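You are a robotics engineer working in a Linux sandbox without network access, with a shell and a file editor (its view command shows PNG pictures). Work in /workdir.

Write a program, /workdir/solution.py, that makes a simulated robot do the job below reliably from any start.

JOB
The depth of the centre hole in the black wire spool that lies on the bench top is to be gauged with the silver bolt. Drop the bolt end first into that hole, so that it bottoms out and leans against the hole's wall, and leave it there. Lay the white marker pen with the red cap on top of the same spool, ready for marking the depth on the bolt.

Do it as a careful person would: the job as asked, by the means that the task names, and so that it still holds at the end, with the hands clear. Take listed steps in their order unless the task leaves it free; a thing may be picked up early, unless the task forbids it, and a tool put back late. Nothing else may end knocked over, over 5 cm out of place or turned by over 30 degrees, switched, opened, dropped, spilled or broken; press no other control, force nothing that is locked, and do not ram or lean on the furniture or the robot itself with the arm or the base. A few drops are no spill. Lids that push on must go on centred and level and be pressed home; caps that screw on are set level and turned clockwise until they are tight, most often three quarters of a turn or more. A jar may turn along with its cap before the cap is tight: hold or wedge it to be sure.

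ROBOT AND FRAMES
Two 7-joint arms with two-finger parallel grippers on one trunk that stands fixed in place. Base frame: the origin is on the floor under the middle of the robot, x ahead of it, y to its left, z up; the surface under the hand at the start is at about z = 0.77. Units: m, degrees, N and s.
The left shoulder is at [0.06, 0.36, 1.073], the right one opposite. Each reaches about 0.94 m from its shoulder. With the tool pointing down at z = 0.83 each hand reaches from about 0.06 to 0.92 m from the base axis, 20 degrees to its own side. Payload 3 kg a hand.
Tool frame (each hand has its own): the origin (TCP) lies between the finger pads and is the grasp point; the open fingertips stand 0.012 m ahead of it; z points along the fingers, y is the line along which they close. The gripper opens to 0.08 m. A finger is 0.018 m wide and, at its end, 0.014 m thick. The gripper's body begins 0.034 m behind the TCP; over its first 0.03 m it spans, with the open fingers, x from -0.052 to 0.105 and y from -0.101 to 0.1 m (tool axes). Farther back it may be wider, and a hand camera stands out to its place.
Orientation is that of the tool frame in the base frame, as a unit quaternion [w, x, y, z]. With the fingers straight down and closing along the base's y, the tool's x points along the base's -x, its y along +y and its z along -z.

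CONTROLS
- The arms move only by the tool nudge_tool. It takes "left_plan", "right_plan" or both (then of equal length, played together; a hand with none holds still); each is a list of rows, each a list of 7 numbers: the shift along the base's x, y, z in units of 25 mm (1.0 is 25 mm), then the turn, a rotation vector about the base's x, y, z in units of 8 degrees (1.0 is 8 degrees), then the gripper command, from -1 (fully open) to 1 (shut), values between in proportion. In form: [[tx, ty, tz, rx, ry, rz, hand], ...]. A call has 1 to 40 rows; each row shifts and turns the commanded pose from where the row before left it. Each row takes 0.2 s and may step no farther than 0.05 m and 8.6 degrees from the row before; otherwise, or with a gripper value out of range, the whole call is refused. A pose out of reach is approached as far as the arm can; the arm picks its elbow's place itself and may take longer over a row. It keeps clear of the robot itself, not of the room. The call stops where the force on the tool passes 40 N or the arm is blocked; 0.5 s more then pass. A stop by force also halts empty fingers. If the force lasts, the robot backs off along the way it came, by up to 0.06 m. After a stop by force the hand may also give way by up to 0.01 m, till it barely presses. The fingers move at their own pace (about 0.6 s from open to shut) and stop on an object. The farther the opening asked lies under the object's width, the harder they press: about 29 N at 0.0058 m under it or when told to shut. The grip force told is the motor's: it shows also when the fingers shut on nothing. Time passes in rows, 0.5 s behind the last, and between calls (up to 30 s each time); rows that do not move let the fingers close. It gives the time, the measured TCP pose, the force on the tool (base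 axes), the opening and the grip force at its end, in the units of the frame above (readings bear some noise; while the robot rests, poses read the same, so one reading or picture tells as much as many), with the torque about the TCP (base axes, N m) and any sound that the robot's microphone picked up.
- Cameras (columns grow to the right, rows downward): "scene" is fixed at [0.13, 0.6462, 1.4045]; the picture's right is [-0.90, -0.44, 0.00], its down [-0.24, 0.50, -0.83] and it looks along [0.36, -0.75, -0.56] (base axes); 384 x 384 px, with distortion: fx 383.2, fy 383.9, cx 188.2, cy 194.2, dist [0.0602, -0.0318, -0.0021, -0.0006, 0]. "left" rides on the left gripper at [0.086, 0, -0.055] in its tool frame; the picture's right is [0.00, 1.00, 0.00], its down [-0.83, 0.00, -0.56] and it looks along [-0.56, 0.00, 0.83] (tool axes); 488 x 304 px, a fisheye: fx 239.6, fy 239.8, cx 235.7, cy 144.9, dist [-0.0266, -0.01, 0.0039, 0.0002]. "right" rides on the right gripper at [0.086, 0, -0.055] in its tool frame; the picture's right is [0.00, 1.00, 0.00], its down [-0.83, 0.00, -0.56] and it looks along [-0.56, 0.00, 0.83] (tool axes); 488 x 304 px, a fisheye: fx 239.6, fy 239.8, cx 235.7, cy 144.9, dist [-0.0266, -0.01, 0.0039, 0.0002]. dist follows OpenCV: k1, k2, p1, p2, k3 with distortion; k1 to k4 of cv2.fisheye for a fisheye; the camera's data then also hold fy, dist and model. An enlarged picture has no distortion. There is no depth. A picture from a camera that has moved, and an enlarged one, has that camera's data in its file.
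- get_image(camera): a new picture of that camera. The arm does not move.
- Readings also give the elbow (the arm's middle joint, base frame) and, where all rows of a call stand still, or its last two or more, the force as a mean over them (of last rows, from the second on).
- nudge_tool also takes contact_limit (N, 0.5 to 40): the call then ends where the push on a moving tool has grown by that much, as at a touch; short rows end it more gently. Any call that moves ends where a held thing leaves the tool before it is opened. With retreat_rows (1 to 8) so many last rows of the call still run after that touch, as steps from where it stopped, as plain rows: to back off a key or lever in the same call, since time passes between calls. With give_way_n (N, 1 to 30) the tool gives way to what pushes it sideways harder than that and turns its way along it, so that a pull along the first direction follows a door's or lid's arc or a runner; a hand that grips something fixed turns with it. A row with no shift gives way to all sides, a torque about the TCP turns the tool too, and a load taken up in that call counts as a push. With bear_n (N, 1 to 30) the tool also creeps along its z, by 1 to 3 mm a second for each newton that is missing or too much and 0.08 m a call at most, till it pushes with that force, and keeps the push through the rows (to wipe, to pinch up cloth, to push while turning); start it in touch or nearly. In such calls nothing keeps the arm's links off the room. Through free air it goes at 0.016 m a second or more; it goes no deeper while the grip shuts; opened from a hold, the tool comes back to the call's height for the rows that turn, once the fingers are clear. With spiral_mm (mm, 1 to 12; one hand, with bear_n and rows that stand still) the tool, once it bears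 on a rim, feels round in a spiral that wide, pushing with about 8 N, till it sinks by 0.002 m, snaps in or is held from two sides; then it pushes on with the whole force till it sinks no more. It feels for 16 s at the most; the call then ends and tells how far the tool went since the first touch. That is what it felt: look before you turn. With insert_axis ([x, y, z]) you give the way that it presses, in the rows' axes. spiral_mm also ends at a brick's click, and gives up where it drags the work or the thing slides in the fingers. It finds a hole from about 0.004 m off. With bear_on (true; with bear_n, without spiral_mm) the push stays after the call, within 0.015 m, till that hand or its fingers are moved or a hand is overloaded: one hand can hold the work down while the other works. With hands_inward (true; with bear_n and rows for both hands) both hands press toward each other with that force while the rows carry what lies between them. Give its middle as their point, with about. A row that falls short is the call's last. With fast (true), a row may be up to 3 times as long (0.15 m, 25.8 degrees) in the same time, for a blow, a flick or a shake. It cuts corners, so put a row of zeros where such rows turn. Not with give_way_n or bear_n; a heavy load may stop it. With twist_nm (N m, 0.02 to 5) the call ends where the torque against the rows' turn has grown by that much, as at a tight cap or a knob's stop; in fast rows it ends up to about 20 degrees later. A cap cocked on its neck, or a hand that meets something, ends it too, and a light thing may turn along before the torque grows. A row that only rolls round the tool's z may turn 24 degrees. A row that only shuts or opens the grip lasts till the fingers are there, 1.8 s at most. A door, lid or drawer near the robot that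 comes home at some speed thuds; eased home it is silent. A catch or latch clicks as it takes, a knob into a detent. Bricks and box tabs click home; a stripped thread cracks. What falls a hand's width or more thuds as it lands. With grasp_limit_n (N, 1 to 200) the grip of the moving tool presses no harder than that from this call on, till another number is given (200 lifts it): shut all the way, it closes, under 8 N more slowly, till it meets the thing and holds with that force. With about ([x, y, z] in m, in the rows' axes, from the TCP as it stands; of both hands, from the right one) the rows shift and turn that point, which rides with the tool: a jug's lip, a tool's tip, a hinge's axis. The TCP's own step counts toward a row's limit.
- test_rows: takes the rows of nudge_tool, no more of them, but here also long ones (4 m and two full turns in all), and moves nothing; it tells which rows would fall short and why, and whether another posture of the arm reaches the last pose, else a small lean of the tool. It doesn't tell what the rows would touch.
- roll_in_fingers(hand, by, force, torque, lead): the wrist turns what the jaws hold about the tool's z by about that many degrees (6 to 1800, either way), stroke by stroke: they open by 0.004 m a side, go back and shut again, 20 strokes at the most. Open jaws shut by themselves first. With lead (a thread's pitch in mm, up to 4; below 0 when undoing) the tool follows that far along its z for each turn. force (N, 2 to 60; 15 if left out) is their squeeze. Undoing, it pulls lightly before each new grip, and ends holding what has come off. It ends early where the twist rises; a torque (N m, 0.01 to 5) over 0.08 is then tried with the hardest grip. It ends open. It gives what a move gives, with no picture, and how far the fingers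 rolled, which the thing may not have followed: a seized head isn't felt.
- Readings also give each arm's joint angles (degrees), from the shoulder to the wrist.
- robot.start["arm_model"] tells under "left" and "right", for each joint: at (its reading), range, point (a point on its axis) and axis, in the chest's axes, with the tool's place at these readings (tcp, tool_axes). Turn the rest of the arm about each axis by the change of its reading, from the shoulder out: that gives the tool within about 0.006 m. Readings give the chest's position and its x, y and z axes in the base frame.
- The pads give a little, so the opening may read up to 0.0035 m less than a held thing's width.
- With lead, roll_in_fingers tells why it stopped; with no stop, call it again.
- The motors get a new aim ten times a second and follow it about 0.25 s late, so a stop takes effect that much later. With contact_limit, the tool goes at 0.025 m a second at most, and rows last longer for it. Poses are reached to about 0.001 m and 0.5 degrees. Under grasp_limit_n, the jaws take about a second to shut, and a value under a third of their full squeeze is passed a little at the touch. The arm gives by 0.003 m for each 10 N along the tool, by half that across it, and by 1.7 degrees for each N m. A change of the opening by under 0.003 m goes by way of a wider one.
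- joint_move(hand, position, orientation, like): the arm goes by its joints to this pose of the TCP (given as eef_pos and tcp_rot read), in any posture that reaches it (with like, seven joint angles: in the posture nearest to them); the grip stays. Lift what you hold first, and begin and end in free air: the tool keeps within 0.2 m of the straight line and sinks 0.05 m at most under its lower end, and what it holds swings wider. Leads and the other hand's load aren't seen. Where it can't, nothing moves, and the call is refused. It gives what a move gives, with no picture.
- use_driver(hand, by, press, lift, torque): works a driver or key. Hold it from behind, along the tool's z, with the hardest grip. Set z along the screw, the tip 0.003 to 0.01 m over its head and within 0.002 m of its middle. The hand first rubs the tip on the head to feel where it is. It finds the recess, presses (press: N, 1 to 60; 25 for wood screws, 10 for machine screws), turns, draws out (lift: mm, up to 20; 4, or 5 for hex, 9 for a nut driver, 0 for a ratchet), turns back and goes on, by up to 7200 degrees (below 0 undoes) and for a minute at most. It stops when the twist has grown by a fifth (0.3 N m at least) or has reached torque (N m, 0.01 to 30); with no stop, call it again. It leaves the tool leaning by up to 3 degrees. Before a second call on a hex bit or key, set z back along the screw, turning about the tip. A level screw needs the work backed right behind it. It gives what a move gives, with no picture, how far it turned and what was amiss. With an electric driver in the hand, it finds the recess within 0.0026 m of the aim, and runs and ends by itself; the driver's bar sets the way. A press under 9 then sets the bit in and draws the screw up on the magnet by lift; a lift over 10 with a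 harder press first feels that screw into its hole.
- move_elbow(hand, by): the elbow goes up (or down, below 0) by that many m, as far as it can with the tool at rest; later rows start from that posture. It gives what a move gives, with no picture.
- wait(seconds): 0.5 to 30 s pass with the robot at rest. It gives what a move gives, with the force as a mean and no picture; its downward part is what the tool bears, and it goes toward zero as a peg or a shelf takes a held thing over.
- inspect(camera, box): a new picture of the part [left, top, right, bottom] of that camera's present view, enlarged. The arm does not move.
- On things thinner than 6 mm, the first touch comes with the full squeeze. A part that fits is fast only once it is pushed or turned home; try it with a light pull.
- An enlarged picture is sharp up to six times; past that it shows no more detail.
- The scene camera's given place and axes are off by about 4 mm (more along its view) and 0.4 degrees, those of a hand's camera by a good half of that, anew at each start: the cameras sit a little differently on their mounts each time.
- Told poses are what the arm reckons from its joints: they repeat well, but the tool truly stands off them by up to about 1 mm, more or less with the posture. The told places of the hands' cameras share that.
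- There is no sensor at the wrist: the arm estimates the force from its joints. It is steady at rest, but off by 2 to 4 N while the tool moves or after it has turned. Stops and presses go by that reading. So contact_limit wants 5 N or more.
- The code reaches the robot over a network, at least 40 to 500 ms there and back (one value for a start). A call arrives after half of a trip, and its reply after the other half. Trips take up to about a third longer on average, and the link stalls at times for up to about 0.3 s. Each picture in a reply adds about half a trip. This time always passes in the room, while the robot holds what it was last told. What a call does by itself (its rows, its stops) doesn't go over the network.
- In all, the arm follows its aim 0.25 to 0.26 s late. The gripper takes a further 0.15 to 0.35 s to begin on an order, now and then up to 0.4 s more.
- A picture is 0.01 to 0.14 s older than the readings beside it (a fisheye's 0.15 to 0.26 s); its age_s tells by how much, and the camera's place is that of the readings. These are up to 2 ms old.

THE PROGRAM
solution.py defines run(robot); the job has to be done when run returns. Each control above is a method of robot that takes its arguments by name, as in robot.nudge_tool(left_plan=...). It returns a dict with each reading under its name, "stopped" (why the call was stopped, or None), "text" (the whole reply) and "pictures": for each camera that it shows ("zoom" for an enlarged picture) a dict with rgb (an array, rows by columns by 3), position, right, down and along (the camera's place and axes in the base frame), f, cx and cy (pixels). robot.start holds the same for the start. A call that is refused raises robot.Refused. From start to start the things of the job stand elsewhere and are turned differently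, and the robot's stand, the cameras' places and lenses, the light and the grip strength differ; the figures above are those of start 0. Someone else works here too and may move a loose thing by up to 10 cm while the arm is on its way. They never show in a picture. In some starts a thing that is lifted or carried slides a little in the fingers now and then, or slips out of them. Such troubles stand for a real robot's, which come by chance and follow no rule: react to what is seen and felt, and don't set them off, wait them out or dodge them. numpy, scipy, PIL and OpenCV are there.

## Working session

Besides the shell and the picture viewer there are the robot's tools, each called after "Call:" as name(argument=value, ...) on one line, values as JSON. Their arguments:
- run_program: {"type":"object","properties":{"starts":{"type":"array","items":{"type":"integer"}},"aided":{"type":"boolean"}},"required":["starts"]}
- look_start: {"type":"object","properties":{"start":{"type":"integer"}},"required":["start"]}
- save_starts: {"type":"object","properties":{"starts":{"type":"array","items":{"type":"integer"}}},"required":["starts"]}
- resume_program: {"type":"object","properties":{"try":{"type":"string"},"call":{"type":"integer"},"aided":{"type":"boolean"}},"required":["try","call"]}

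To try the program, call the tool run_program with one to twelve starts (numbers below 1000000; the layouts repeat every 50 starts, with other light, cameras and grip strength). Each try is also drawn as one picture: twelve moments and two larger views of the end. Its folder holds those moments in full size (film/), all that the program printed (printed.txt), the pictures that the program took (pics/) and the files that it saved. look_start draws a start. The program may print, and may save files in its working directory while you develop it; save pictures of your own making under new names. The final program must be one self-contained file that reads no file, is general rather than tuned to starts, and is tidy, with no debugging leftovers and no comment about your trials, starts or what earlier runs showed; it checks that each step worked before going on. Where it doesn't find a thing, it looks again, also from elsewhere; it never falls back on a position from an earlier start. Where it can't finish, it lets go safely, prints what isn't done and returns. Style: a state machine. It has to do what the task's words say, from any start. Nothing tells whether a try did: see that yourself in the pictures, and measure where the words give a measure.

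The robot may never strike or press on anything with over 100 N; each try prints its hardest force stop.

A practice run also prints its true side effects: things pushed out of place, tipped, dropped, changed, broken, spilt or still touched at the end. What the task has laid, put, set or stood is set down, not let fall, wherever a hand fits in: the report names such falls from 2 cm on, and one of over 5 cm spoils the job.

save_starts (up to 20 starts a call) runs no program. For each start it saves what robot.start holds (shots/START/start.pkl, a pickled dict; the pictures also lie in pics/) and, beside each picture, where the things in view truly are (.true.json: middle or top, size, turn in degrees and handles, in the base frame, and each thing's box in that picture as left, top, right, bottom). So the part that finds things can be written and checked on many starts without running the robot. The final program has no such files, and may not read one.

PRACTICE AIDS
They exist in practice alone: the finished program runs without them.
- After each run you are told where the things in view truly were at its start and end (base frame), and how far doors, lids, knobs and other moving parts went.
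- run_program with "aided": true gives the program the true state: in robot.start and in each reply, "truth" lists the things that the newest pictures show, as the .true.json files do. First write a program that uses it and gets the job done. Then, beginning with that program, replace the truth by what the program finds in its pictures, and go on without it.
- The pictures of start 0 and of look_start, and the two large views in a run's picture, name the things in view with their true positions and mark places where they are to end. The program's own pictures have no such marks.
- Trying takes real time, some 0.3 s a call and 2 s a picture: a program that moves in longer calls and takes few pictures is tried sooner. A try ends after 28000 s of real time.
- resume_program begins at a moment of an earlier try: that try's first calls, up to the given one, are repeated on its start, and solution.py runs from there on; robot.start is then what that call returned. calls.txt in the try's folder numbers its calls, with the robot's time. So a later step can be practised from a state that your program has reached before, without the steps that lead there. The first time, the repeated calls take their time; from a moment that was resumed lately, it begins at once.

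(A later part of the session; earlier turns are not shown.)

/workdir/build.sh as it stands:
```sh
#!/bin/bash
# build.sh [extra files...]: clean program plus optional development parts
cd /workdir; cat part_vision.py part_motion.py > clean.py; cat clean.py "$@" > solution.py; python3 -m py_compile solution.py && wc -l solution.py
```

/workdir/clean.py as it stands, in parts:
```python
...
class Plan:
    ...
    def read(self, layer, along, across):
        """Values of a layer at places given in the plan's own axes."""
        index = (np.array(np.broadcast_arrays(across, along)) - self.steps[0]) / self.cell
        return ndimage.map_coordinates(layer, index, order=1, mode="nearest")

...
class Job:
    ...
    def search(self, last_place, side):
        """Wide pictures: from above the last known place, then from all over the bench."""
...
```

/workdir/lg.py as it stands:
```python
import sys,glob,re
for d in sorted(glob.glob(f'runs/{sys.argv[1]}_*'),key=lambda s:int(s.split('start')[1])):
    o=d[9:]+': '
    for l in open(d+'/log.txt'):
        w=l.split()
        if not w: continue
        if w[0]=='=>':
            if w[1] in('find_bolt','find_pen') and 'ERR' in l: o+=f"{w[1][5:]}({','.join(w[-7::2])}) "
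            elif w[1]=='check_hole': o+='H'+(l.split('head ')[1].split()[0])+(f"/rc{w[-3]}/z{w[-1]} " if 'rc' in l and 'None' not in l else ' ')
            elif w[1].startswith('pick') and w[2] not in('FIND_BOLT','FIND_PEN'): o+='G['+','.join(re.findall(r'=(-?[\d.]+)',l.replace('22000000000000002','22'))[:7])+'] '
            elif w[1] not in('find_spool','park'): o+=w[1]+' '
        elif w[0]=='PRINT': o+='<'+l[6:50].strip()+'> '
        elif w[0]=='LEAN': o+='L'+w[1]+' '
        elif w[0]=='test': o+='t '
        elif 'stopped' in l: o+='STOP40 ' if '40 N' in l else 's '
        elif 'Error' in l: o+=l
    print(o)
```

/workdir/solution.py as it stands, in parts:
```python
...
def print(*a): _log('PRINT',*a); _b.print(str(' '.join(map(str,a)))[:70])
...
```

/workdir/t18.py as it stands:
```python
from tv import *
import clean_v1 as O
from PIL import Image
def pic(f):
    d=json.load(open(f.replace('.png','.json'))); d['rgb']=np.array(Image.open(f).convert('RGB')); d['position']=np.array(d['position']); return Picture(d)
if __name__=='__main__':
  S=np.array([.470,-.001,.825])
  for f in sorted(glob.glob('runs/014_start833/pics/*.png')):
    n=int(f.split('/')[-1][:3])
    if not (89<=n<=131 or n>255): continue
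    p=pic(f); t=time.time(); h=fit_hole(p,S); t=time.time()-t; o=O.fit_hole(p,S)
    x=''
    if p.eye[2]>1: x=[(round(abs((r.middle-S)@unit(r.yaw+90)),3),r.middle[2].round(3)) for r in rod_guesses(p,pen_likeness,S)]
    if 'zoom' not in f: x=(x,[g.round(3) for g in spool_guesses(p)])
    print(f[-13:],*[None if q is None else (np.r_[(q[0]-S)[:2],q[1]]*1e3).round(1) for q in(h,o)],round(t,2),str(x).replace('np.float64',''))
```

Call:
run_program(starts=[7,8,14,47,3,5,12,30], aided=true)

```text
start 7: the program ran to its end; ended at 398 s after 158 calls; force stops 0; side effects: none; picture: runs/034_start7/film.png
truly, at the start (base frame, m): bolt middle [0.58, 0.248, 0.779], turned 122.0 degrees; welding wire spool middle [0.41, 0.032, 0.797], turned 86.0 degrees; marker pen middle [0.428, -0.269, 0.779], turned -26.0 degrees; abrasive sponge middle [0.615, -0.27, 0.786]; aluminium test plate middle [0.68, 0.225, 0.773], turned -92.0 degrees; torch trigger middle [0.707, -0.183, 0.788], slid to -0.0 (shut 0.0, open 0.005); welding torch middle [0.711, -0.151, 0.788], turned -145.0 degrees; front push clamp lever middle [0.927, 0.093, 0.969], turned to -0.0 degrees (shut 0.0, open 72.0); wire brush middle [0.725, 0.45, 0.79], turned -86.0 degrees; rusty steel flat bar middle [0.8, 0.315, 0.772], turned -90.0 degrees; front push clamp link middle [0.939, 0.093, 0.938], turned to -0.0 degrees (shut 0.0, open 36.0); gas nozzle middle [0.7, 0.012, 0.788], turned -145.0 degrees; pliers middle [0.622, 0.46, 0.778], turned -94.0 degrees
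truly, at the end (base frame, m): bolt middle [0.404, 0.039, 0.799], turned -33.0 degrees; welding wire spool middle [0.41, 0.032, 0.797], turned 86.0 degrees; marker pen middle [0.41, -0.013, 0.834], turned 0.0 degrees; pliers middle [0.622, 0.46, 0.778], turned -94.0 degrees; abrasive sponge middle [0.615, -0.27, 0.786]; arc switch middle [0.688, 0.635, 0.832], turned to 0.0 degrees (shut 0.0, open 60.0)
truly, parts that move: torch trigger slides from 0 (shut) to 5 (open) mm: -0 at the start, -0 to -0 on the way, -0 at the end; front push clamp lever turns from 0 (shut) to 72 (open) degrees: -0 at the start, -0 to -0 on the way, -0 at the end; front push clamp link turns from 0 (shut) to 36 (open) degrees: -0 at the start, -0 to -0 on the way, -0 at the end; arc switch turns from 0 (shut) to 60 (open) degrees: 0 at the start, 0 to 0 on the way, 0 at the end; front push clamp plunger slides from 0 (shut) to 35 (open) mm: 0.7 at the start, 0.7 to 0.7 on the way, 0.7 at the end
KIND spool_edge
PLACED [0.453, 0.107, 0.854]
Done: the bolt leans in the hole and the pen lies on the spool.

start 8: the program ran to its end; ended at 355 s after 174 calls; force stops 0; side effects: none; picture: runs/034_start8/film.png
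truly, at the start (base frame, m): bolt middle [0.477, 0.295, 0.779], turned -90.0 degrees; welding wire spool middle [0.53, 0.0, 0.797], turned -90.0 degrees; marker pen middle [0.509, -0.19, 0.779], turned -143.0 degrees; pliers middle [0.672, 0.459, 0.778], turned -94.0 degrees; abrasive sponge middle [0.665, -0.27, 0.786]; wire brush middle [0.775, 0.45, 0.79], turned -86.0 degrees; aluminium test plate middle [0.73, 0.225, 0.773], turned -92.0 degrees; torch trigger middle [0.757, -0.183, 0.788], slid to -0.0 (shut 0.0, open 0.005); welding torch middle [0.761, -0.151, 0.788], turned -145.0 degrees; arc switch middle [0.738, 0.635, 0.832], turned to 0.0 degrees (shut 0.0, open 60.0); rusty steel flat bar middle [0.85, 0.315, 0.772], turned -90.0 degrees
truly, at the end (base frame, m): bolt middle [0.527, -0.005, 0.799], turned 51.0 degrees; welding wire spool middle [0.53, 0.0, 0.797], turned -90.0 degrees; marker pen middle [0.567, -0.02, 0.834], turned -120.0 degrees; pliers middle [0.672, 0.459, 0.778], turned -94.0 degrees
truly, parts that move: torch trigger slides from 0 (shut) to 5 (open) mm: -0 at the start, -0 to -0 on the way, -0 at the end; arc switch turns from 0 (shut) to 60 (open) degrees: 0 at the start, 0 to 0 on the way, 0 at the end; front push clamp lever turns from 0 (shut) to 72 (open) degrees: -0 at the start, -0 to -0 on the way, -0 at the end; work lamp switch turns from 0 (shut) to 60 (open) degrees: 60 at the start, 60 to 60 on the way, 60 at the end; front push clamp plunger slides from 0 (shut) to 35 (open) mm: 0.7 at the start, 0.7 to 0.7 on the way, 0.7 at the end; front push clamp link turns from 0 (shut) to 36 (open) degrees: -0 at the start, -0 to -0 on the way, -0 at the end
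KIND bench_up
The bolt has moved.
PLACED [0.531, 0.279, 0.799]
Done: the bolt leans in the hole and the pen lies on the spool.

start 14: the program ran to its end; ended at 360 s after 176 calls; force stops 0; side effects: none; picture: runs/034_start14/film.png
truly, at the start (base frame, m): bolt middle [0.523, 0.202, 0.779], turned 17.0 degrees; welding wire spool middle [0.48, -0.05, 0.797], turned -90.0 degrees; marker pen middle [0.435, -0.34, 0.779], turned -8.0 degrees; abrasive sponge middle [0.615, -0.32, 0.786]; torch trigger middle [0.707, -0.233, 0.788], slid to -0.0 (shut 0.0, open 0.005); aluminium test plate middle [0.68, 0.175, 0.773], turned -92.0 degrees; welding torch middle [0.711, -0.201, 0.788], turned -145.0 degrees; pliers middle [0.622, 0.409, 0.778], turned -94.0 degrees; wire brush middle [0.725, 0.4, 0.79], turned -86.0 degrees
truly, at the end (base frame, m): bolt middle [0.474, -0.053, 0.8], turned 35.0 degrees; welding wire spool middle [0.48, -0.05, 0.797], turned -90.0 degrees; marker pen middle [0.502, -0.09, 0.834], turned 30.0 degrees; pliers middle [0.622, 0.409, 0.778], turned -94.0 degrees; abrasive sponge middle [0.615, -0.32, 0.786]; arc switch middle [0.688, 0.585, 0.832], turned to 0.0 degrees (shut 0.0, open 60.0)
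truly, parts that move: torch trigger slides from 0 (shut) to 5 (open) mm: -0 at the start, -0 to -0 on the way, -0 at the end; arc switch turns from 0 (shut) to 60 (open) degrees: 0 at the start, 0 to 0 on the way, 0 at the end; front push clamp link turns from 0 (shut) to 36 (open) degrees: -0 at the start, -0 to -0 on the way, -0 at the end; work lamp switch turns from 0 (shut) to 60 (open) degrees: 60 at the start, 60 to 60 on the way, 60 at the end; front push clamp plunger slides from 0 (shut) to 35 (open) mm: 0.7 at the start, 0.7 to 0.7 on the way, 0.7 at the end; front push clamp lever turns from 0 (shut) to 72 (open) degrees: -0 at the start, -0 to -0 on the way, -0 at the end
KIND foot_up
The bolt has moved.
PLACED [0.479, 0.075, 0.799]
Done: the bolt leans in the hole and the pen lies on the spool.

start 47: the program ran to its end; ended at 344 s after 156 calls; force stops 0; side effects: none; picture: runs/034_start47/film.png
truly, at the start (base frame, m): bolt middle [0.439, 0.268, 0.779], turned -130.0 degrees; welding wire spool middle [0.405, 0.017, 0.797], turned 4.0 degrees; marker pen middle [0.408, -0.164, 0.779], turned -8.0 degrees; abrasive sponge middle [0.615, -0.27, 0.786]; torch trigger middle [0.707, -0.183, 0.788], slid to -0.0 (shut 0.0, open 0.005); welding torch middle [0.711, -0.151, 0.788], turned -145.0 degrees; aluminium test plate middle [0.68, 0.225, 0.773], turned -92.0 degrees; pliers middle [0.622, 0.459, 0.778], turned -94.0 degrees; wire brush middle [0.725, 0.45, 0.79], turned -86.0 degrees; gas nozzle middle [0.7, 0.012, 0.788], turned -145.0 degrees; rusty steel flat bar middle [0.8, 0.315, 0.772], turned -90.0 degrees
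truly, at the end (base frame, m): bolt middle [0.408, 0.026, 0.799], turned -121.0 degrees; welding wire spool middle [0.405, 0.017, 0.797], turned 4.0 degrees; marker pen middle [0.405, -0.026, 0.834], turned 0.0 degrees; pliers middle [0.622, 0.459, 0.778], turned -94.0 degrees; abrasive sponge middle [0.615, -0.27, 0.786]; arc switch middle [0.688, 0.635, 0.832], turned to 0.0 degrees (shut 0.0, open 60.0)
truly, parts that move: torch trigger slides from 0 (shut) to 5 (open) mm: -0 at the start, -0 to -0 on the way, -0 at the end; front push clamp lever turns from 0 (shut) to 72 (open) degrees: -0 at the start, -0 to -0 on the way, -0 at the end; arc switch turns from 0 (shut) to 60 (open) degrees: 0 at the start, 0 to 0 on the way, 0 at the end
KIND spool_head2
PLACED [0.369, 0.002, 0.853]
Done: the bolt leans in the hole and the pen lies on the spool.

start 3: the program ran to its end; ended at 281 s after 127 calls; force stops 0; side effects: none; picture: runs/034_start3/film.png
truly, at the start (base frame, m): bolt middle [0.393, 0.323, 0.779], turned -83.0 degrees; welding wire spool middle [0.53, 0.0, 0.797], turned -90.0 degrees; marker pen middle [0.505, -0.258, 0.779], turned 4.0 degrees; abrasive sponge middle [0.665, -0.27, 0.786]; torch trigger middle [0.757, -0.183, 0.788], slid to -0.0 (shut 0.0, open 0.005); welding torch middle [0.761, -0.151, 0.788], turned -145.0 degrees; aluminium test plate middle [0.73, 0.225, 0.773], turned -92.0 degrees; gas nozzle middle [0.75, 0.012, 0.788], turned -145.0 degrees; pliers middle [0.672, 0.46, 0.778], turned -94.0 degrees; wire brush middle [0.775, 0.45, 0.79], turned -86.0 degrees; rusty steel flat bar middle [0.85, 0.315, 0.772], turned -90.0 degrees
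truly, at the end (base frame, m): bolt middle [0.536, 0.006, 0.798], turned -127.0 degrees; welding wire spool middle [0.53, 0.0, 0.797], turned -90.0 degrees; marker pen middle [0.529, -0.044, 0.834], turned 0.0 degrees; pliers middle [0.672, 0.46, 0.778], turned -94.0 degrees
truly, parts that move: torch trigger slides from 0 (shut) to 5 (open) mm: -0 at the start, -0 to -0 on the way, -0 at the end; front push clamp link turns from 0 (shut) to 36 (open) degrees: -0 at the start, -0 to -0 on the way, -0 at the end; arc switch turns from 0 (shut) to 60 (open) degrees: 0 at the start, 0 to 0 on the way, 0 at the end
The bolt has moved.
Done: the bolt leans in the hole and the pen lies on the spool.

start 5: the program ran to its end; ended at 241 s after 115 calls; force stops 0; side effects: none; picture: runs/034_start5/film.png
truly, at the start (base frame, m): bolt middle [0.529, 0.151, 0.779], turned 122.0 degrees; welding wire spool middle [0.52, -0.123, 0.797], turned 3.0 degrees; marker pen middle [0.474, -0.332, 0.779], turned 22.0 degrees; abrasive sponge middle [0.715, -0.32, 0.786]; aluminium test plate middle [0.78, 0.175, 0.773], turned -92.0 degrees
truly, at the end (base frame, m): bolt middle [0.519, -0.123, 0.792], turned -85.0 degrees; welding wire spool middle [0.52, -0.123, 0.797], turned 3.0 degrees; marker pen middle [0.532, -0.167, 0.834], turned 15.0 degrees
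truly, parts that move: torch trigger slides from 0 (shut) to 5 (open) mm: -0 at the start, -0 to -0 on the way, -0 at the end
Done: the bolt leans in the hole and the pen lies on the spool.

start 12: the program ran to its end; ended at 279 s after 121 calls; force stops 0; side effects: none; picture: runs/034_start12/film.png
truly, at the start (base frame, m): bolt middle [0.443, 0.234, 0.779], turned -145.0 degrees; welding wire spool middle [0.53, 0.05, 0.797], turned -90.0 degrees; marker pen middle [0.401, -0.174, 0.779], turned 67.0 degrees; abrasive sponge middle [0.665, -0.22, 0.786]; torch trigger middle [0.757, -0.133, 0.788], slid to -0.0 (shut 0.0, open 0.005); welding torch middle [0.761, -0.101, 0.788], turned -145.0 degrees; aluminium test plate middle [0.73, 0.275, 0.773], turned -92.0 degrees; gas nozzle middle [0.75, 0.062, 0.788], turned -145.0 degrees; pliers middle [0.672, 0.509, 0.778], turned -94.0 degrees; wire brush middle [0.775, 0.5, 0.79], turned -86.0 degrees; rusty steel flat bar middle [0.85, 0.365, 0.772], turned -90.0 degrees; front push clamp lever middle [0.977, 0.143, 0.969], turned to -0.0 degrees (shut 0.0, open 72.0)
truly, at the end (base frame, m): bolt middle [0.527, 0.051, 0.793], turned -105.0 degrees; welding wire spool middle [0.53, 0.05, 0.797], turned -90.0 degrees; marker pen middle [0.487, 0.049, 0.834], turned 90.0 degrees; pliers middle [0.672, 0.509, 0.778], turned -94.0 degrees
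truly, parts that move: torch trigger slides from 0 (shut) to 5 (open) mm: -0 at the start, -0 to -0 on the way, -0 at the end; front push clamp lever turns from 0 (shut) to 72 (open) degrees: -0 at the start, -0 to -0 on the way, -0 at the end; front push clamp link turns from 0 (shut) to 36 (open) degrees: -0 at the start, -0 to -0 on the way, -0 at the end
Done: the bolt leans in the hole and the pen lies on the spool.

start 30: the program ran to its end; ended at 244 s after 121 calls; force stops 0; side effects: none; picture: runs/034_start30/film.png
truly, at the start (base frame, m): bolt middle [0.508, 0.369, 0.779], turned -96.0 degrees; welding wire spool middle [0.53, -0.05, 0.797], turned -90.0 degrees; marker pen middle [0.449, -0.299, 0.779], turned 45.0 degrees; abrasive sponge middle [0.665, -0.32, 0.786]; torch trigger middle [0.757, -0.233, 0.788], slid to -0.0 (shut 0.0, open 0.005); welding torch middle [0.761, -0.201, 0.788], turned -145.0 degrees; aluminium test plate middle [0.73, 0.175, 0.773], turned -92.0 degrees; gas nozzle middle [0.75, -0.038, 0.788], turned -145.0 degrees; pliers middle [0.672, 0.41, 0.778], turned -94.0 degrees; wire brush middle [0.775, 0.4, 0.79], turned -86.0 degrees
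truly, at the end (base frame, m): bolt middle [0.536, -0.044, 0.798], turned -132.0 degrees; welding wire spool middle [0.53, -0.05, 0.797], turned -90.0 degrees; marker pen middle [0.561, -0.082, 0.834], turned 45.0 degrees; pliers middle [0.672, 0.41, 0.778], turned -94.0 degrees; abrasive sponge middle [0.665, -0.32, 0.786]
truly, parts that move: torch trigger slides from 0 (shut) to 5 (open) mm: -0 at the start, -0 to -0 on the way, -0 at the end; front push clamp lever turns from 0 (shut) to 72 (open) degrees: -0 at the start, -0 to -0 on the way, -0 at the end; front push clamp link turns from 0 (shut) to 36 (open) degrees: -0 at the start, -0 to -0 on the way, -0 at the end; arc switch turns from 0 (shut) to 60 (open) degrees: 0 at the start, 0 to 0 on the way, 0 at the end; work lamp switch turns from 0 (shut) to 60 (open) degrees: 60 at the start, 60 to 60 on the way, 60 at the end
Done: the bolt leans in the hole and the pen lies on the spool.
```

```bash
cd /workdir && python3 lg.py 034 | sed -e 's/\(bolt\|pen\)([^)]*)/\1/g' -e 's/,0.0,0.0,0.0//g' -e 's/<Done.*/DONE/'; ./build.sh; cmp solution.py clean.py && echo same; awk 'length>116{print FILENAME": "FNR": "length}' solution.py; python3 -m pyflakes solution.py 2>&1 | head; python3 - <<'E'
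import re,ast
s=open('solution.py').read(); t=ast.parse(s)
names={n.name for n in ast.walk(t) if isinstance(n,(ast.FunctionDef,ast.ClassDef))}|{x.id for n in t.body if isinstance(n,ast.Assign) for x in ast.walk(n.targets[0]) if isinstance(x,ast.Name)}
print([n for n in names if len(re.findall(r'\b'+n+r'\b',s,flags=re.I))<2])
print([l for l in s.splitlines() if re.search(r'truth|open\(|pickle|trial|debug|start \d',l)])
E
```

```text
start3: OFFSET H0.0/rc350.9/z0.779 bolt <The bolt has moved.> pick_bolt bolt G[-0.022,0.018,0,-15] drop_bolt L0@0.32 H3.1/rc2.0/z0.799 s tip_bolt L19@0.62 H15.5/rc8.5/z0.798 pen G[0,0.017,0] lay_pen L23@0.61 H15.5/rc8.5/z0.798 pen DONE
start5: OFFSET H0.0/rc274.1/z0.779 bolt G[-0.022,0.018,180,28] drop_bolt L@0.23 H12.0/rc10.0/z0.799 s tip_bolt L47@0.78 H17.6/rc1.0/z0.792 pen G[0,0.017,0] lay_pen L44@0.72 H18.9/rc1.0/z0.792 pen DONE
start7: H0.0/rc274.9/z0.779 bolt G[-0.022,0.018,0,-30] s PLACED H0.0/rc86.5/z0.854 bolt G[-0.007,0.009,0,-30,0.0,140,0] s free_bolt bolt G[-0.022,0.018,0,-15] drop_bolt L15@0.54 H16.5/rc9.2/z0.799 pen G[0,0.017,0] lay_pen L15@0.57 H16.5/rc9.2/z0.799 pen DONE
start8: H0.0/rc299.7/z0.779 bolt <The bolt has moved.> pick_bolt bolt G[-0.022,0.018,0,-30] s PLACED H0.0/rc279.0/z0.799 bolt G[-0.007,0.009,0,-30,0.0,300,0] free_bolt bolt G[-0.022,0.018,0,-15] drop_bolt L23@0.48 H15.9/rc5.8/z0.799 pen G[0,0.017,180] lay_pen L22@0.46 H15.8/rc5.8/z0.799 pen DONE
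start12: OFFSET H0.0/rc203.5/z0.779 bolt G[-0.022,0.018,0,-15] drop_bolt L@0.21 H15.7/rc13.9/z0.799 s tip_bolt L42@0.67 H18.9/rc3.2/z0.793 pen G[0,0.017,0] lay_pen L45@0.69 H17.9/rc3.2/z0.793 pen DONE
start14: H0.0/rc255.6/z0.779 bolt <The bolt has moved.> pick_bolt bolt G[-0.022,0.018,0,-30] s PLACED H0.0/rc125.0/z0.799 [h123.5,s-1] bolt G[-0.007,0.009,0,-30,0.0,60,0] free_bolt bolt G[-0.022,0.018,0,-15] drop_bolt t t L19@0.42 H16.4/rc6.7/z0.8 pen G[0,0.017,0] lay_pen L23@0.43 H16.4/rc6.7/z0.8 pen DONE
start30: OFFSET H0.0/rc419.6/z0.779 bolt G[-0.022,0.018,0,-15] drop_bolt L@0.28 H2.9/rc1.0/z0.799 s tip_bolt L22@0.61 H15.8/rc8.5/z0.798 pen G[0,0.017,0] lay_pen L19@0.58 H15.7/rc8.5/z0.798 pen DONE
start47: H0.0/rc253.3/z0.779 bolt G[0.022,0.009,180,-30] s PLACED H0.0/rc39.0/z0.853 bolt G[-0.007,0.009,0,-30,0.0,100,0] free_bolt bolt G[-0.022,0.018,180,28] drop_bolt L12@0.54 H15.9/rc9.5/z0.799 pen G[0,0.017,0,0,5,0.0,0.0] lay_pen L12@0.55 H15.9/rc9.5/z0.799 pen DONE
1110 solution.py
same
python3.13: No module named pyflakes
[]
[]
```

Call:
run_program(starts=[16028,16142,16243,16317,16421,16529,16600,16701,16802,16903,17004,17105])

```text
start 16028: the program ran to its end; ended at 254 s after 128 calls; force stops 0; side effects: none; picture: runs/035_start16028/film.png
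truly, at the start (base frame, m): bolt middle [0.467, 0.081, 0.779], turned 7.0 degrees; welding wire spool middle [0.53, -0.05, 0.797], turned -90.0 degrees; marker pen middle [0.492, -0.307, 0.779], turned -168.0 degrees; aluminium test plate middle [0.73, 0.175, 0.773], turned -92.0 degrees; gas nozzle middle [0.75, -0.038, 0.788], turned -145.0 degrees; abrasive sponge middle [0.665, -0.32, 0.786]; front push clamp lever middle [0.977, 0.043, 0.969], turned to -0.0 degrees (shut 0.0, open 72.0); wire brush middle [0.775, 0.4, 0.79], turned -86.0 degrees; rusty steel flat bar middle [0.85, 0.265, 0.772], turned -90.0 degrees; front push clamp link middle [0.989, 0.043, 0.938], turned to -0.0 degrees (shut 0.0, open 36.0); pliers middle [0.672, 0.41, 0.778], turned -94.0 degrees
truly, at the end (base frame, m): bolt middle [0.528, -0.054, 0.799], turned 59.0 degrees; welding wire spool middle [0.53, -0.05, 0.797], turned -90.0 degrees; marker pen middle [0.52, -0.006, 0.834], turned -165.0 degrees; pliers middle [0.672, 0.41, 0.778], turned -94.0 degrees; abrasive sponge middle [0.665, -0.32, 0.786]
truly, parts that move: front push clamp lever turns from 0 (shut) to 72 (open) degrees: -0 at the start, -0 to -0 on the way, -0 at the end; front push clamp link turns from 0 (shut) to 36 (open) degrees: -0 at the start, -0 to -0 on the way, -0 at the end; torch trigger slides from 0 (shut) to 5 (open) mm: -0 at the start, -0 to -0 on the way, -0 at the end
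The bolt has moved.
Done: the bolt leans in the hole and the pen lies on the spool.

start 16142: the program ran to its end; ended at 687 s after 343 calls; force stops 0; side effects: none; picture: runs/035_start16142/film.png
truly, at the start (base frame, m): bolt middle [0.596, 0.372, 0.779], turned -139.0 degrees; welding wire spool middle [0.53, 0.0, 0.797], turned -90.0 degrees; marker pen middle [0.501, -0.252, 0.779], turned 110.0 degrees; abrasive sponge middle [0.665, -0.27, 0.786]; aluminium test plate middle [0.73, 0.225, 0.773], turned -92.0 degrees; torch trigger middle [0.757, -0.183, 0.788], slid to -0.0 (shut 0.0, open 0.005); wire brush middle [0.775, 0.45, 0.79], turned -86.0 degrees; pliers middle [0.672, 0.459, 0.778], turned -94.0 degrees; welding torch middle [0.761, -0.151, 0.788], turned -145.0 degrees; gas nozzle middle [0.75, 0.012, 0.788], turned -145.0 degrees; rusty steel flat bar middle [0.85, 0.315, 0.772], turned -90.0 degrees; front push clamp lever middle [0.977, 0.093, 0.969], turned to -0.0 degrees (shut 0.0, open 72.0)
truly, at the end (base frame, m): bolt middle [0.527, 0.001, 0.793], turned -128.0 degrees; welding wire spool middle [0.53, 0.0, 0.797], turned -90.0 degrees; marker pen middle [0.491, -0.012, 0.834], turned 106.0 degrees; pliers middle [0.672, 0.459, 0.778], turned -94.0 degrees
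truly, parts that move: torch trigger slides from 0 (shut) to 5 (open) mm: -0 at the start, -0 to -0 on the way, -0 at the end; front push clamp lever turns from 0 (shut) to 72 (open) degrees: -0 at the start, -0 to -0 on the way, -0 at the end; front push clamp link turns from 0 (shut) to 36 (open) degrees: -0 at the start, -0 to -0 on the way, -0 at the end; arc switch turns from 0 (shut) to 60 (open) degrees: 0 at the start, 0 to 0 on the way, 0 at the end; work lamp switch turns from 0 (shut) to 60 (open) degrees: 60 at the start, 60 to 60 on the way, 60 at the end; front push clamp plunger slides from 0 (shut) to 35 (open) mm: 0.7 at the start, 0.7 to 0.7 on the way, 0.7 at the end
drop_bolt: the held thing slipped out
drop_bolt: the held thing slipped out
drop_bolt: the held thing slipped out
drop_bolt: the held thing slipped out
drop_bolt: the held thing slipped out
Done: the bolt leans in the hole and the pen lies on the spool.

start 16243: the program ran to its end; ended at 304 s after 144 calls; force stops 0; side effects: none; picture: runs/035_start16243/film.png
truly, at the start (base frame, m): bolt middle [0.554, 0.124, 0.779], turned -4.0 degrees; welding wire spool middle [0.53, 0.0, 0.797], turned -90.0 degrees; marker pen middle [0.419, -0.186, 0.779], turned -161.0 degrees; abrasive sponge middle [0.665, -0.27, 0.786]; torch trigger middle [0.757, -0.183, 0.788], slid to -0.0 (shut 0.0, open 0.005); welding torch middle [0.761, -0.151, 0.788], turned -145.0 degrees; aluminium test plate middle [0.73, 0.225, 0.773], turned -92.0 degrees; wire brush middle [0.775, 0.45, 0.79], turned -86.0 degrees; pliers middle [0.672, 0.459, 0.778], turned -94.0 degrees; gas nozzle middle [0.75, 0.012, 0.788], turned -145.0 degrees; rusty steel flat bar middle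 [0.85, 0.315, 0.772], turned -90.0 degrees; front push clamp lever middle [0.977, 0.093, 0.969], turned to -0.0 degrees (shut 0.0, open 72.0); front push clamp link middle [0.989, 0.093, 0.938], turned to -0.0 degrees (shut 0.0, open 36.0)
truly, at the end (base frame, m): bolt middle [0.462, -0.001, 0.799], turned 67.0 degrees; welding wire spool middle [0.466, 0.003, 0.797], turned -91.0 degrees; marker pen middle [0.504, -0.017, 0.834], turned -120.0 degrees; pliers middle [0.672, 0.459, 0.778], turned -94.0 degrees
truly, parts that move: torch trigger slides from 0 (shut) to 5 (open) mm: -0 at the start, -0 to -0 on the way, -0 at the end; front push clamp lever turns from 0 (shut) to 72 (open) degrees: -0 at the start, -0 to -0 on the way, -0 at the end; front push clamp link turns from 0 (shut) to 36 (open) degrees: -0 at the start, -0 to -0 on the way, -0 at the end
free_bolt: the held thing slipped out
Done: the bolt leans in the hole and the pen lies on the spool.

start 16317: the program ran to its end; ended at 208 s after 98 calls; force stops 0; side effects: none; picture: runs/035_start16317/film.png
truly, at the start (base frame, m): bolt middle [0.47, 0.413, 0.779], turned -55.0 degrees; welding wire spool middle [0.489, 0.169, 0.797], turned 9.0 degrees; marker pen middle [0.425, -0.082, 0.779], turned -39.0 degrees; pliers middle [0.672, 0.46, 0.778], turned -94.0 degrees; arc switch middle [0.738, 0.635, 0.832], turned to 0.0 degrees (shut 0.0, open 60.0); wire brush middle [0.775, 0.45, 0.79], turned -86.0 degrees; abrasive sponge middle [0.665, -0.27, 0.786]; aluminium test plate middle [0.73, 0.225, 0.773], turned -92.0 degrees; gas nozzle middle [0.75, 0.012, 0.788], turned -145.0 degrees
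truly, at the end (base frame, m): bolt middle [0.488, 0.164, 0.799], turned 70.0 degrees; welding wire spool middle [0.489, 0.169, 0.797], turned 9.0 degrees; marker pen middle [0.518, 0.201, 0.834], turned -45.0 degrees; pliers middle [0.672, 0.46, 0.778], turned -94.0 degrees
truly, parts that move: arc switch turns from 0 (shut) to 60 (open) degrees: 0 at the start, 0 to 0 on the way, 0 at the end; torch trigger slides from 0 (shut) to 5 (open) mm: -0 at the start, -0 to -0 on the way, -0 at the end; work lamp switch turns from 0 (shut) to 60 (open) degrees: 60 at the start, 60 to 60 on the way, 60 at the end
Done: the bolt leans in the hole and the pen lies on the spool.

start 16421: the program ran to its end; ended at 272 s after 117 calls; force stops 0; side effects: none; picture: runs/035_start16421/film.png
truly, at the start (base frame, m): bolt middle [0.738, 0.062, 0.779], turned 144.0 degrees; welding wire spool middle [0.487, 0.153, 0.797], turned -13.0 degrees; marker pen middle [0.415, -0.301, 0.779], turned 99.0 degrees; abrasive sponge middle [0.665, -0.32, 0.786]; torch trigger middle [0.757, -0.233, 0.788], slid to -0.0 (shut 0.0, open 0.005); welding torch middle [0.761, -0.201, 0.788], turned -145.0 degrees; gas nozzle middle [0.75, -0.038, 0.788], turned -145.0 degrees; pliers middle [0.672, 0.409, 0.778], turned -94.0 degrees; aluminium test plate middle [0.73, 0.175, 0.773], turned -92.0 degrees; wire brush middle [0.775, 0.4, 0.79], turned -86.0 degrees; front push clamp lever middle [0.977, 0.043, 0.969], turned to -0.0 degrees (shut 0.0, open 72.0)
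truly, at the end (base frame, m): bolt middle [0.493, 0.15, 0.799], turned 127.0 degrees; welding wire spool middle [0.487, 0.153, 0.797], turned -13.0 degrees; marker pen middle [0.446, 0.141, 0.834], turned 105.0 degrees; pliers middle [0.672, 0.409, 0.778], turned -94.0 degrees; abrasive sponge middle [0.665, -0.32, 0.786]
truly, parts that move: torch trigger slides from 0 (shut) to 5 (open) mm: -0 at the start, -0 to -0 on the way, -0 at the end; front push clamp lever turns from 0 (shut) to 72 (open) degrees: -0 at the start, -0 to -0 on the way, -0 at the end; front push clamp link turns from 0 (shut) to 36 (open) degrees: -0 at the start, -0 to -0 on the way, -0 at the end; front push clamp plunger slides from 0 (shut) to 35 (open) mm: 0.7 at the start, 0.7 to 0.7 on the way, 0.7 at the end; arc switch turns from 0 (shut) to 60 (open) degrees: 0 at the start, 0 to 0 on the way, 0 at the end
Done: the bolt leans in the hole and the pen lies on the spool.

start 16529: the program ran to its end; ended at 327 s after 147 calls; force stops 0; side effects: none; picture: runs/035_start16529/film.png
truly, at the start (base frame, m): bolt middle [0.739, 0.158, 0.779], turned -40.0 degrees; welding wire spool middle [0.58, 0.05, 0.797], turned -90.0 degrees; marker pen middle [0.553, -0.175, 0.779], turned -44.0 degrees; abrasive sponge middle [0.715, -0.22, 0.786]; torch trigger middle [0.807, -0.133, 0.788], slid to -0.0 (shut 0.0, open 0.005); welding torch middle [0.811, -0.101, 0.788], turned -145.0 degrees
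truly, at the end (base frame, m): bolt middle [0.574, 0.054, 0.799], turned -55.0 degrees; welding wire spool middle [0.58, 0.05, 0.797], turned -90.0 degrees; marker pen middle [0.548, 0.018, 0.834], turned -45.0 degrees
truly, parts that move: torch trigger slides from 0 (shut) to 5 (open) mm: -0 at the start, -0 to -0 on the way, -0 at the end; front push clamp lever turns from 0 (shut) to 72 (open) degrees: -0 at the start, -0 to -0 on the way, -0 at the end; front push clamp plunger slides from 0 (shut) to 35 (open) mm: 0.7 at the start, 0.7 to 0.7 on the way, 0.7 at the end
drop_bolt: the held thing slipped out
Done: the bolt leans in the hole and the pen lies on the spool.

start 16600: the program ran to its end; ended at 336 s after 151 calls; force stops 0; side effects: none; picture: runs/035_start16600/film.png
truly, at the start (base frame, m): bolt middle [0.548, 0.254, 0.779], turned 70.0 degrees; welding wire spool middle [0.48, 0.05, 0.797], turned -90.0 degrees; marker pen middle [0.42, -0.208, 0.779], turned 17.0 degrees; abrasive sponge middle [0.615, -0.22, 0.786]; aluminium test plate middle [0.68, 0.275, 0.773], turned -92.0 degrees; torch trigger middle [0.707, -0.133, 0.788], slid to -0.0 (shut 0.0, open 0.005); welding torch middle [0.711, -0.101, 0.788], turned -145.0 degrees; gas nozzle middle [0.7, 0.062, 0.788], turned -145.0 degrees; pliers middle [0.622, 0.509, 0.778], turned -94.0 degrees; wire brush middle [0.725, 0.5, 0.79], turned -86.0 degrees
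truly, at the end (base frame, m): bolt middle [0.479, 0.05, 0.792], turned -93.0 degrees; welding wire spool middle [0.48, 0.05, 0.797], turned -90.0 degrees; marker pen middle [0.491, 0.006, 0.834], turned 15.0 degrees; pliers middle [0.622, 0.509, 0.778], turned -94.0 degrees
truly, parts that move: torch trigger slides from 0 (shut) to 5 (open) mm: -0 at the start, -0 to -0 on the way, -0 at the end; front push clamp lever turns from 0 (shut) to 72 (open) degrees: -0 at the start, -0 to -0 on the way, -0 at the end; front push clamp link turns from 0 (shut) to 36 (open) degrees: -0 at the start, -0 to -0 on the way, -0 at the end; arc switch turns from 0 (shut) to 60 (open) degrees: 0 at the start, 0 to 0 on the way, 0 at the end
The bolt has moved.
pick_bolt: the grasp missed
Done: the bolt leans in the hole and the pen lies on the spool.

start 16701: the program ran to its end; ended at 227 s after 97 calls; force stops 0; side effects: none; picture: runs/035_start16701/film.png
truly, at the start (base frame, m): bolt middle [0.51, 0.447, 0.779], turned 109.0 degrees; welding wire spool middle [0.48, 0.05, 0.797], turned -90.0 degrees; marker pen middle [0.409, -0.105, 0.779], turned 5.0 degrees; wire brush middle [0.725, 0.5, 0.79], turned -86.0 degrees; pliers middle [0.622, 0.509, 0.778], turned -94.0 degrees; aluminium test plate middle [0.68, 0.275, 0.773], turned -92.0 degrees; abrasive sponge middle [0.615, -0.22, 0.786]; rusty steel flat bar middle [0.8, 0.365, 0.772], turned -90.0 degrees; torch trigger middle [0.707, -0.133, 0.788], slid to -0.0 (shut 0.0, open 0.005); welding torch middle [0.711, -0.101, 0.788], turned -145.0 degrees; arc switch middle [0.688, 0.685, 0.832], turned to 0.0 degrees (shut 0.0, open 60.0); gas nozzle middle [0.7, 0.062,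 0.788], turned -145.0 degrees; front push clamp lever middle [0.927, 0.143, 0.969], turned to -0.0 degrees (shut 0.0, open 72.0)
truly, at the end (base frame, m): bolt middle [0.48, 0.06, 0.798], turned -89.0 degrees; welding wire spool middle [0.48, 0.05, 0.797], turned -90.0 degrees; marker pen middle [0.481, 0.005, 0.834], turned 0.0 degrees; pliers middle [0.622, 0.509, 0.778], turned -94.0 degrees
truly, parts that move: torch trigger slides from 0 (shut) to 5 (open) mm: -0 at the start, -0 to -0 on the way, -0 at the end; arc switch turns from 0 (shut) to 60 (open) degrees: 0 at the start, 0 to 0 on the way, 0 at the end; front push clamp lever turns from 0 (shut) to 72 (open) degrees: -0 at the start, -0 to -0 on the way, -0 at the end; front push clamp link turns from 0 (shut) to 36 (open) degrees: -0 at the start, -0 to -0 on the way, -0 at the end; work lamp switch turns from 0 (shut) to 60 (open) degrees: 60 at the start, 60 to 60 on the way, 60 at the end
Done: the bolt leans in the hole and the pen lies on the spool.

start 16802: the program ran to its end; ended at 283 s after 124 calls; force stops 0; side effects: none; picture: runs/035_start16802/film.png
truly, at the start (base frame, m): bolt middle [0.495, 0.348, 0.779], turned 92.0 degrees; welding wire spool middle [0.53, 0.05, 0.797], turned -90.0 degrees; marker pen middle [0.529, -0.137, 0.779], turned 63.0 degrees; abrasive sponge middle [0.665, -0.22, 0.786]; torch trigger middle [0.757, -0.133, 0.788], slid to -0.0 (shut 0.0, open 0.005); welding torch middle [0.761, -0.101, 0.788], turned -145.0 degrees; aluminium test plate middle [0.73, 0.275, 0.773], turned -92.0 degrees; gas nozzle middle [0.75, 0.062, 0.788], turned -145.0 degrees
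truly, at the end (base frame, m): bolt middle [0.535, 0.045, 0.799], turned 112.0 degrees; welding wire spool middle [0.53, 0.05, 0.797], turned -90.0 degrees; marker pen middle [0.491, 0.059, 0.834], turned 75.0 degrees; pliers middle [0.672, 0.509, 0.778], turned -94.0 degrees
truly, parts that move: torch trigger slides from 0 (shut) to 5 (open) mm: -0 at the start, -0 to -0 on the way, -0 at the end; front push clamp lever turns from 0 (shut) to 72 (open) degrees: -0 at the start, -0 to -0 on the way, -0 at the end; front push clamp link turns from 0 (shut) to 36 (open) degrees: -0 at the start, -0 to -0 on the way, -0 at the end; arc switch turns from 0 (shut) to 60 (open) degrees: 0 at the start, 0 to 0 on the way, 0 at the end
drop_bolt: the held thing slipped out
Done: the bolt leans in the hole and the pen lies on the spool.

start 16903: the program ran to its end; ended at 222 s after 97 calls; force stops 0; side effects: none; picture: runs/035_start16903/film.png
truly, at the start (base frame, m): bolt middle [0.393, 0.323, 0.779], turned -83.0 degrees; welding wire spool middle [0.53, 0.0, 0.797], turned -90.0 degrees; marker pen middle [0.505, -0.258, 0.779], turned 4.0 degrees; aluminium test plate middle [0.73, 0.225, 0.773], turned -92.0 degrees; abrasive sponge middle [0.665, -0.27, 0.786]; torch trigger middle [0.757, -0.183, 0.788], slid to -0.0 (shut 0.0, open 0.005); gas nozzle middle [0.75, 0.012, 0.788], turned -145.0 degrees; welding torch middle [0.761, -0.151, 0.788], turned -145.0 degrees; pliers middle [0.672, 0.46, 0.778], turned -94.0 degrees
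truly, at the end (base frame, m): bolt middle [0.531, -0.006, 0.799], turned 81.0 degrees; welding wire spool middle [0.53, 0.0, 0.797], turned -90.0 degrees; marker pen middle [0.529, 0.041, 0.834], turned 0.0 degrees; pliers middle [0.672, 0.46, 0.778], turned -94.0 degrees
truly, parts that move: torch trigger slides from 0 (shut) to 5 (open) mm: -0 at the start, -0 to -0 on the way, -0 at the end; front push clamp lever turns from 0 (shut) to 72 (open) degrees: -0 at the start, -0 to -0 on the way, -0 at the end; front push clamp link turns from 0 (shut) to 36 (open) degrees: -0 at the start, -0 to -0 on the way, -0 at the end; arc switch turns from 0 (shut) to 60 (open) degrees: 0 at the start, 0 to 0 on the way, 0 at the end
Done: the bolt leans in the hole and the pen lies on the spool.

start 17004: the program ran to its end; ended at 269 s after 124 calls; force stops 0; side effects: none; picture: runs/035_start17004/film.png
truly, at the start (base frame, m): bolt middle [0.605, 0.355, 0.779], turned 92.0 degrees; welding wire spool middle [0.503, 0.106, 0.797], turned 88.0 degrees; marker pen middle [0.503, -0.185, 0.779], turned 41.0 degrees; abrasive sponge middle [0.715, -0.22, 0.786]; torch trigger middle [0.807, -0.133, 0.788], slid to -0.0 (shut 0.0, open 0.005); welding torch middle [0.811, -0.101, 0.788], turned -145.0 degrees; gas nozzle middle [0.8, 0.062, 0.788], turned -145.0 degrees; aluminium test plate middle [0.78, 0.275, 0.773], turned -92.0 degrees
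truly, at the end (base frame, m): bolt middle [0.503, 0.102, 0.799], turned 66.0 degrees; welding wire spool middle [0.503, 0.106, 0.797], turned 88.0 degrees; marker pen middle [0.472, 0.135, 0.834], turned 45.0 degrees
truly, parts that move: torch trigger slides from 0 (shut) to 5 (open) mm: -0 at the start, -0 to -0 on the way, -0 at the end; arc switch turns from 0 (shut) to 60 (open) degrees: 0 at the start, 0 to 0 on the way, 0 at the end; front push clamp lever turns from 0 (shut) to 72 (open) degrees: -0 at the start, -0 to -0 on the way, -0 at the end; work lamp switch turns from 0 (shut) to 60 (open) degrees: 60 at the start, 60 to 60 on the way, 60 at the end
drop_bolt: the held thing slipped out
Done: the bolt leans in the hole and the pen lies on the spool.

start 17105: the program ran to its end; ended at 224 s after 108 calls; force stops 0; side effects: none; picture: runs/035_start17105/film.png
truly, at the start (base frame, m): bolt middle [0.529, 0.151, 0.779], turned 122.0 degrees; welding wire spool middle [0.52, -0.123, 0.797], turned 3.0 degrees; marker pen middle [0.474, -0.332, 0.779], turned 22.0 degrees; aluminium test plate middle [0.78, 0.175, 0.773], turned -92.0 degrees; abrasive sponge middle [0.715, -0.32, 0.786]; gas nozzle middle [0.8, -0.038, 0.788], turned -145.0 degrees; pliers middle [0.722, 0.41, 0.778], turned -94.0 degrees; wire brush middle [0.825, 0.4, 0.79], turned -86.0 degrees; rusty steel flat bar middle [0.9, 0.265, 0.772], turned -90.0 degrees; torch trigger middle [0.807, -0.233, 0.788], slid to -0.0 (shut 0.0, open 0.005); front push clamp lever middle [1.027, 0.043, 0.969], turned to -0.0 degrees (shut 0.0, open 72.0)
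truly, at the end (base frame, m): bolt middle [0.523, -0.128, 0.799], turned 103.0 degrees; welding wire spool middle [0.52, -0.123, 0.797], turned 3.0 degrees; marker pen middle [0.498, -0.086, 0.834], turned 30.0 degrees
truly, parts that move: torch trigger slides from 0 (shut) to 5 (open) mm: -0 at the start, -0 to -0 on the way, -0 at the end; front push clamp lever turns from 0 (shut) to 72 (open) degrees: -0 at the start, -0 to -0 on the way, -0 at the end
The bolt has moved.
Done: the bolt leans in the hole and the pen lies on the spool.
```

```bash
cd /workdir && cat fin.py; python3 fin.py 035; ls runs/035_start16142; grep -c . runs/035_start16142/calls.txt; sed -n 15,40p runs/035_start16142/calls.txt
```

```text
from t18 import *
ims=[]
for d in sorted(glob.glob(f'runs/{sys.argv[1]}_*')):
    F=sorted(glob.glob(d+'/pics/*zoom.png')); P=[pic(f) for f in F[-12:]]
    sl=[p for p in P if p.eye[2]<.965][-3:]
    S=at_height(np.mean([p.eye for p in sl],0),.825); S=np.mean([fit_hole(p,S)[0] for p in sl],0)
    b=bolt_at_hole(sl,S)
    p=max(sl,key=lambda p:-(p.eye-S)@unit(b.yaw)) if b else sl[0]
    g=lambda p:(255*(p.data['rgb']/255)**.6).astype(np.uint8)
    ims+=[(g(p),d[14:]+(f' lean {90+b.slope:.0f}' if b else ' none')),(P[-2].data['rgb'],'')]
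sheet(ims,'o.png',6,230)
calls.txt
film
film.png
pics
printed.txt
solution.py
343
15 29.6 s nudge_tool
16 29.6 s get_image
17 31.4 s test_rows
18 34.8 s nudge_tool
19 34.9 s inspect
20 35.4 s test_rows
21 38.6 s nudge_tool
22 41.9 s nudge_tool
23 41.9 s get_image
24 49.2 s nudge_tool
25 50.7 s nudge_tool
26 50.8 s test_rows
27 52.8 s nudge_tool
28 54.8 s nudge_tool
29 54.8 s test_rows
30 59.7 s nudge_tool
31 59.8 s get_image
32 60.1 s test_rows
33 62.1 s nudge_tool
34 62.2 s inspect
35 65.0 s nudge_tool
36 65.1 s inspect
37 69.7 s nudge_tool
38 69.8 s inspect
39 74.7 s nudge_tool
40 74.7 s inspect
```

View /workdir/o.png

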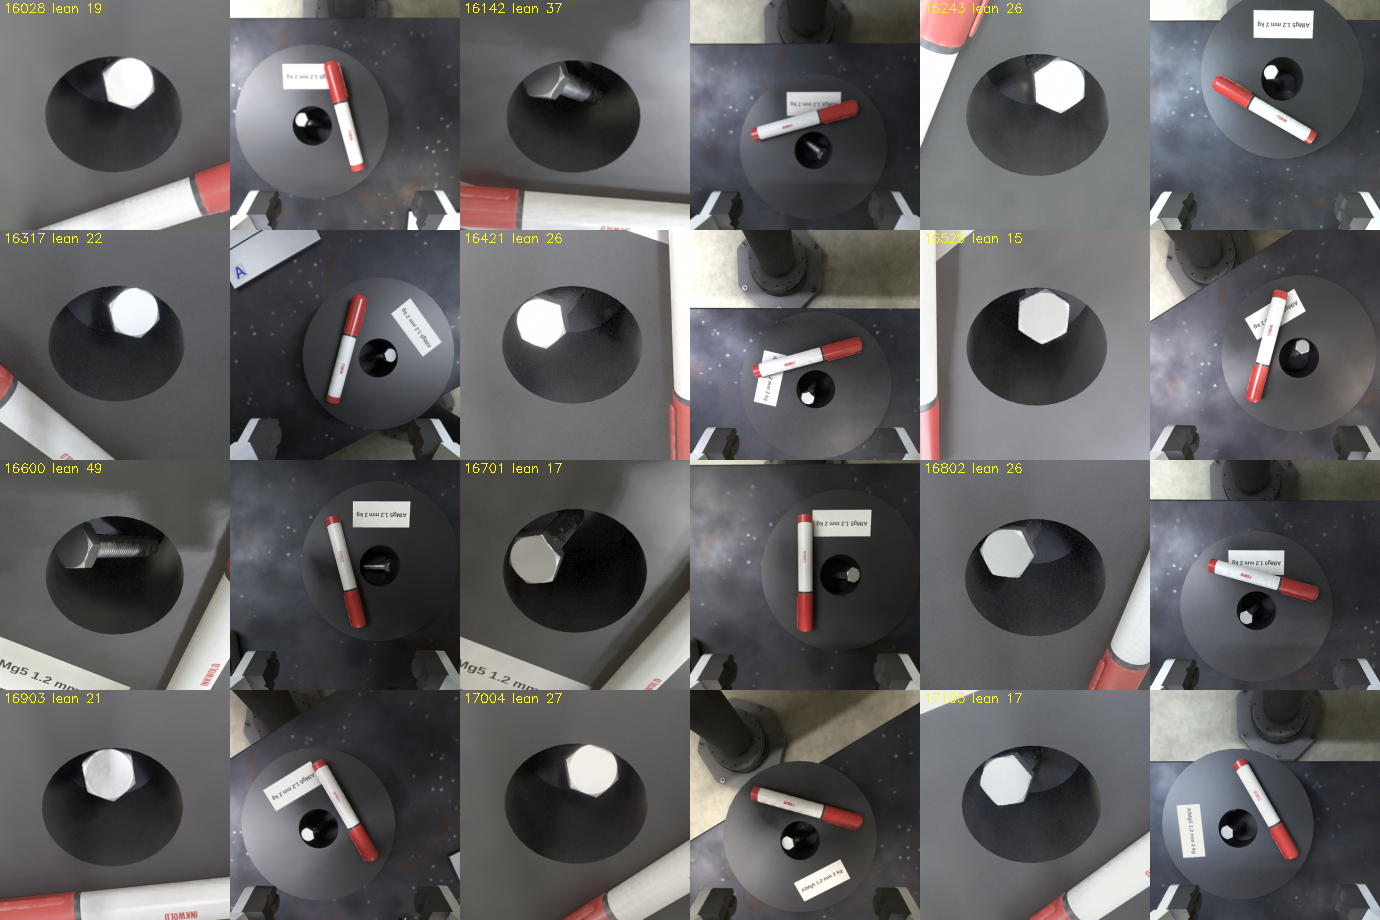

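```bash
cd /workdir && python3 - <<'E'
for d in ('035_start16142','035_start16600'):
    L=[l.split() for l in open(f'runs/{d}/calls.txt')]
    o=[];t=0;n=0
    for w in L:
        k={'nudge_tool':'m','test_rows':'','get_image':'P','inspect':'Z'}[w[3]]
        if k in'PZ' and k: n+=1; o.append(f'{k}{n}')
        elif k: o.append(f'{float(w[1])-t:.0f}' + (f'#{w[0]}' if 6.7<float(w[1])-t<7.7 else ''))
        t=float(w[1])
    print(d,' '.join(o),'\n')
E
ls runs/035_start16142/pics | head -8
```

```text
035_start16142 4 2 P1 3 Z2 3 Z3 5 Z4 5 Z5 7#15 P6 3 Z7 3 3 P8 7#24 2 2 2 5 P9 2 Z10 3 Z11 5 Z12 5 Z13 7#42 P14 2 Z15 3 3 P16 7#51 2 2 2 4 P17 2 Z18 3 Z19 5 Z20 5 Z21 7#69 P22 3 Z23 2 Z24 4 Z25 5 2 7#83 2 4 P26 2 1 7#90 2 1 5 P27 2 Z28 4 1 P29 7#103 2 4 2 4 P30 2 Z31 3 Z32 5 Z33 5 Z34 8#121 P35 6 Z36 6 Z37 5 5 Z38 5 Z39 5 Z40 3 Z41 6 Z42 7#143 Z43 7#146 Z44 Z45 Z46 Z47 Z48 Z49 Z50 Z51 Z52 Z53 Z54 Z55 Z56 5 3 P57 4 Z58 3 1 P59 7#171 2 2 2 6 P60 2 Z61 3 Z62 5 Z63 5 Z64 7 1 7#191 1 7#193 1 4 P65 2 Z66 3 Z67 5 Z68 5 Z69 6 1 7#210 1 7#212 1 4 P70 2 Z71 3 Z72 5 Z73 5 Z74 4 1 7#229 1 2 3 4 1 4 2 1 7#238 2 7 P75 6 Z76 6 6 Z77 2 Z78 3 Z79 2 Z80 4 1 7#262 2 4 P81 2 1 7#269 2 1 6 P82 2 Z83 6 1 P84 7#282 2 4 2 5 P85 2 Z86 3 Z87 5 Z88 5 Z89 7#300 P90 3 Z91 2 Z92 5 4 P93 7#312 2 4 P94 2 1 7#319 2 1 5 P95 2 Z96 4 Z97 5 Z98 5 Z99 7#335 P100 2 Z101 2 Z102 5 

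035_start16600 4 2 P1 3 Z2 3 Z3 5 Z4 5 Z5 7#15 P6 3 Z7 5 4 P8 2 5 P9 3 Z10 6 3 P11 6 1 2 6 P12 2 Z13 3 Z14 5 Z15 5 Z16 7#51 P17 2 Z18 6 4 7#59 2 4 P19 2 9 3 2 1 5 P20 2 Z21 3 Z22 5 Z23 5 Z24 5 2 7#84 1 7#86 2 5 P25 2 Z26 3 Z27 5 Z28 5 Z29 8 3 P30 5 Z31 5 Z32 5 Z33 7#111 Z34 2 Z35 3 4 P36 7#120 2 4 P37 2 1 7 2 2 4 P38 2 Z39 4 Z40 5 Z41 5 Z42 7#143 P43 2 Z44 2 Z45 5 

000_left.json
000_left.png
000_right.json
000_right.png
000_scene.json
000_scene.png
005_left.json
005_left.png
```

```bash
cd /workdir && cat > nth.py <<'E'
import sys,glob
from PIL import Image, ImageDraw
items=sys.argv[1:]; W,H=340,230
im=Image.new("RGB",(4*W,(len(items)+3)//4*H))
for i,it in enumerate(items):
    d,n=it.split(':'); F=sorted(glob.glob(f'runs/*start{d}/pics/*.png'))[3:]
    p=Image.open(F[int(n)-1]).convert("RGB"); p.thumbnail((W,H)); ImageDraw.Draw(p).text((4,4),it,fill=(255,255,0)); im.paste(p,((i%4)*W,(i//4)*H))
im.save('o2.png')
E
python3 nth.py 16142:7 16142:15 16142:25 16142:28 16142:58 16142:61 16142:66 16142:83 16600:7 16600:10 16600:11 16600:18
```

```text
(no output)
```

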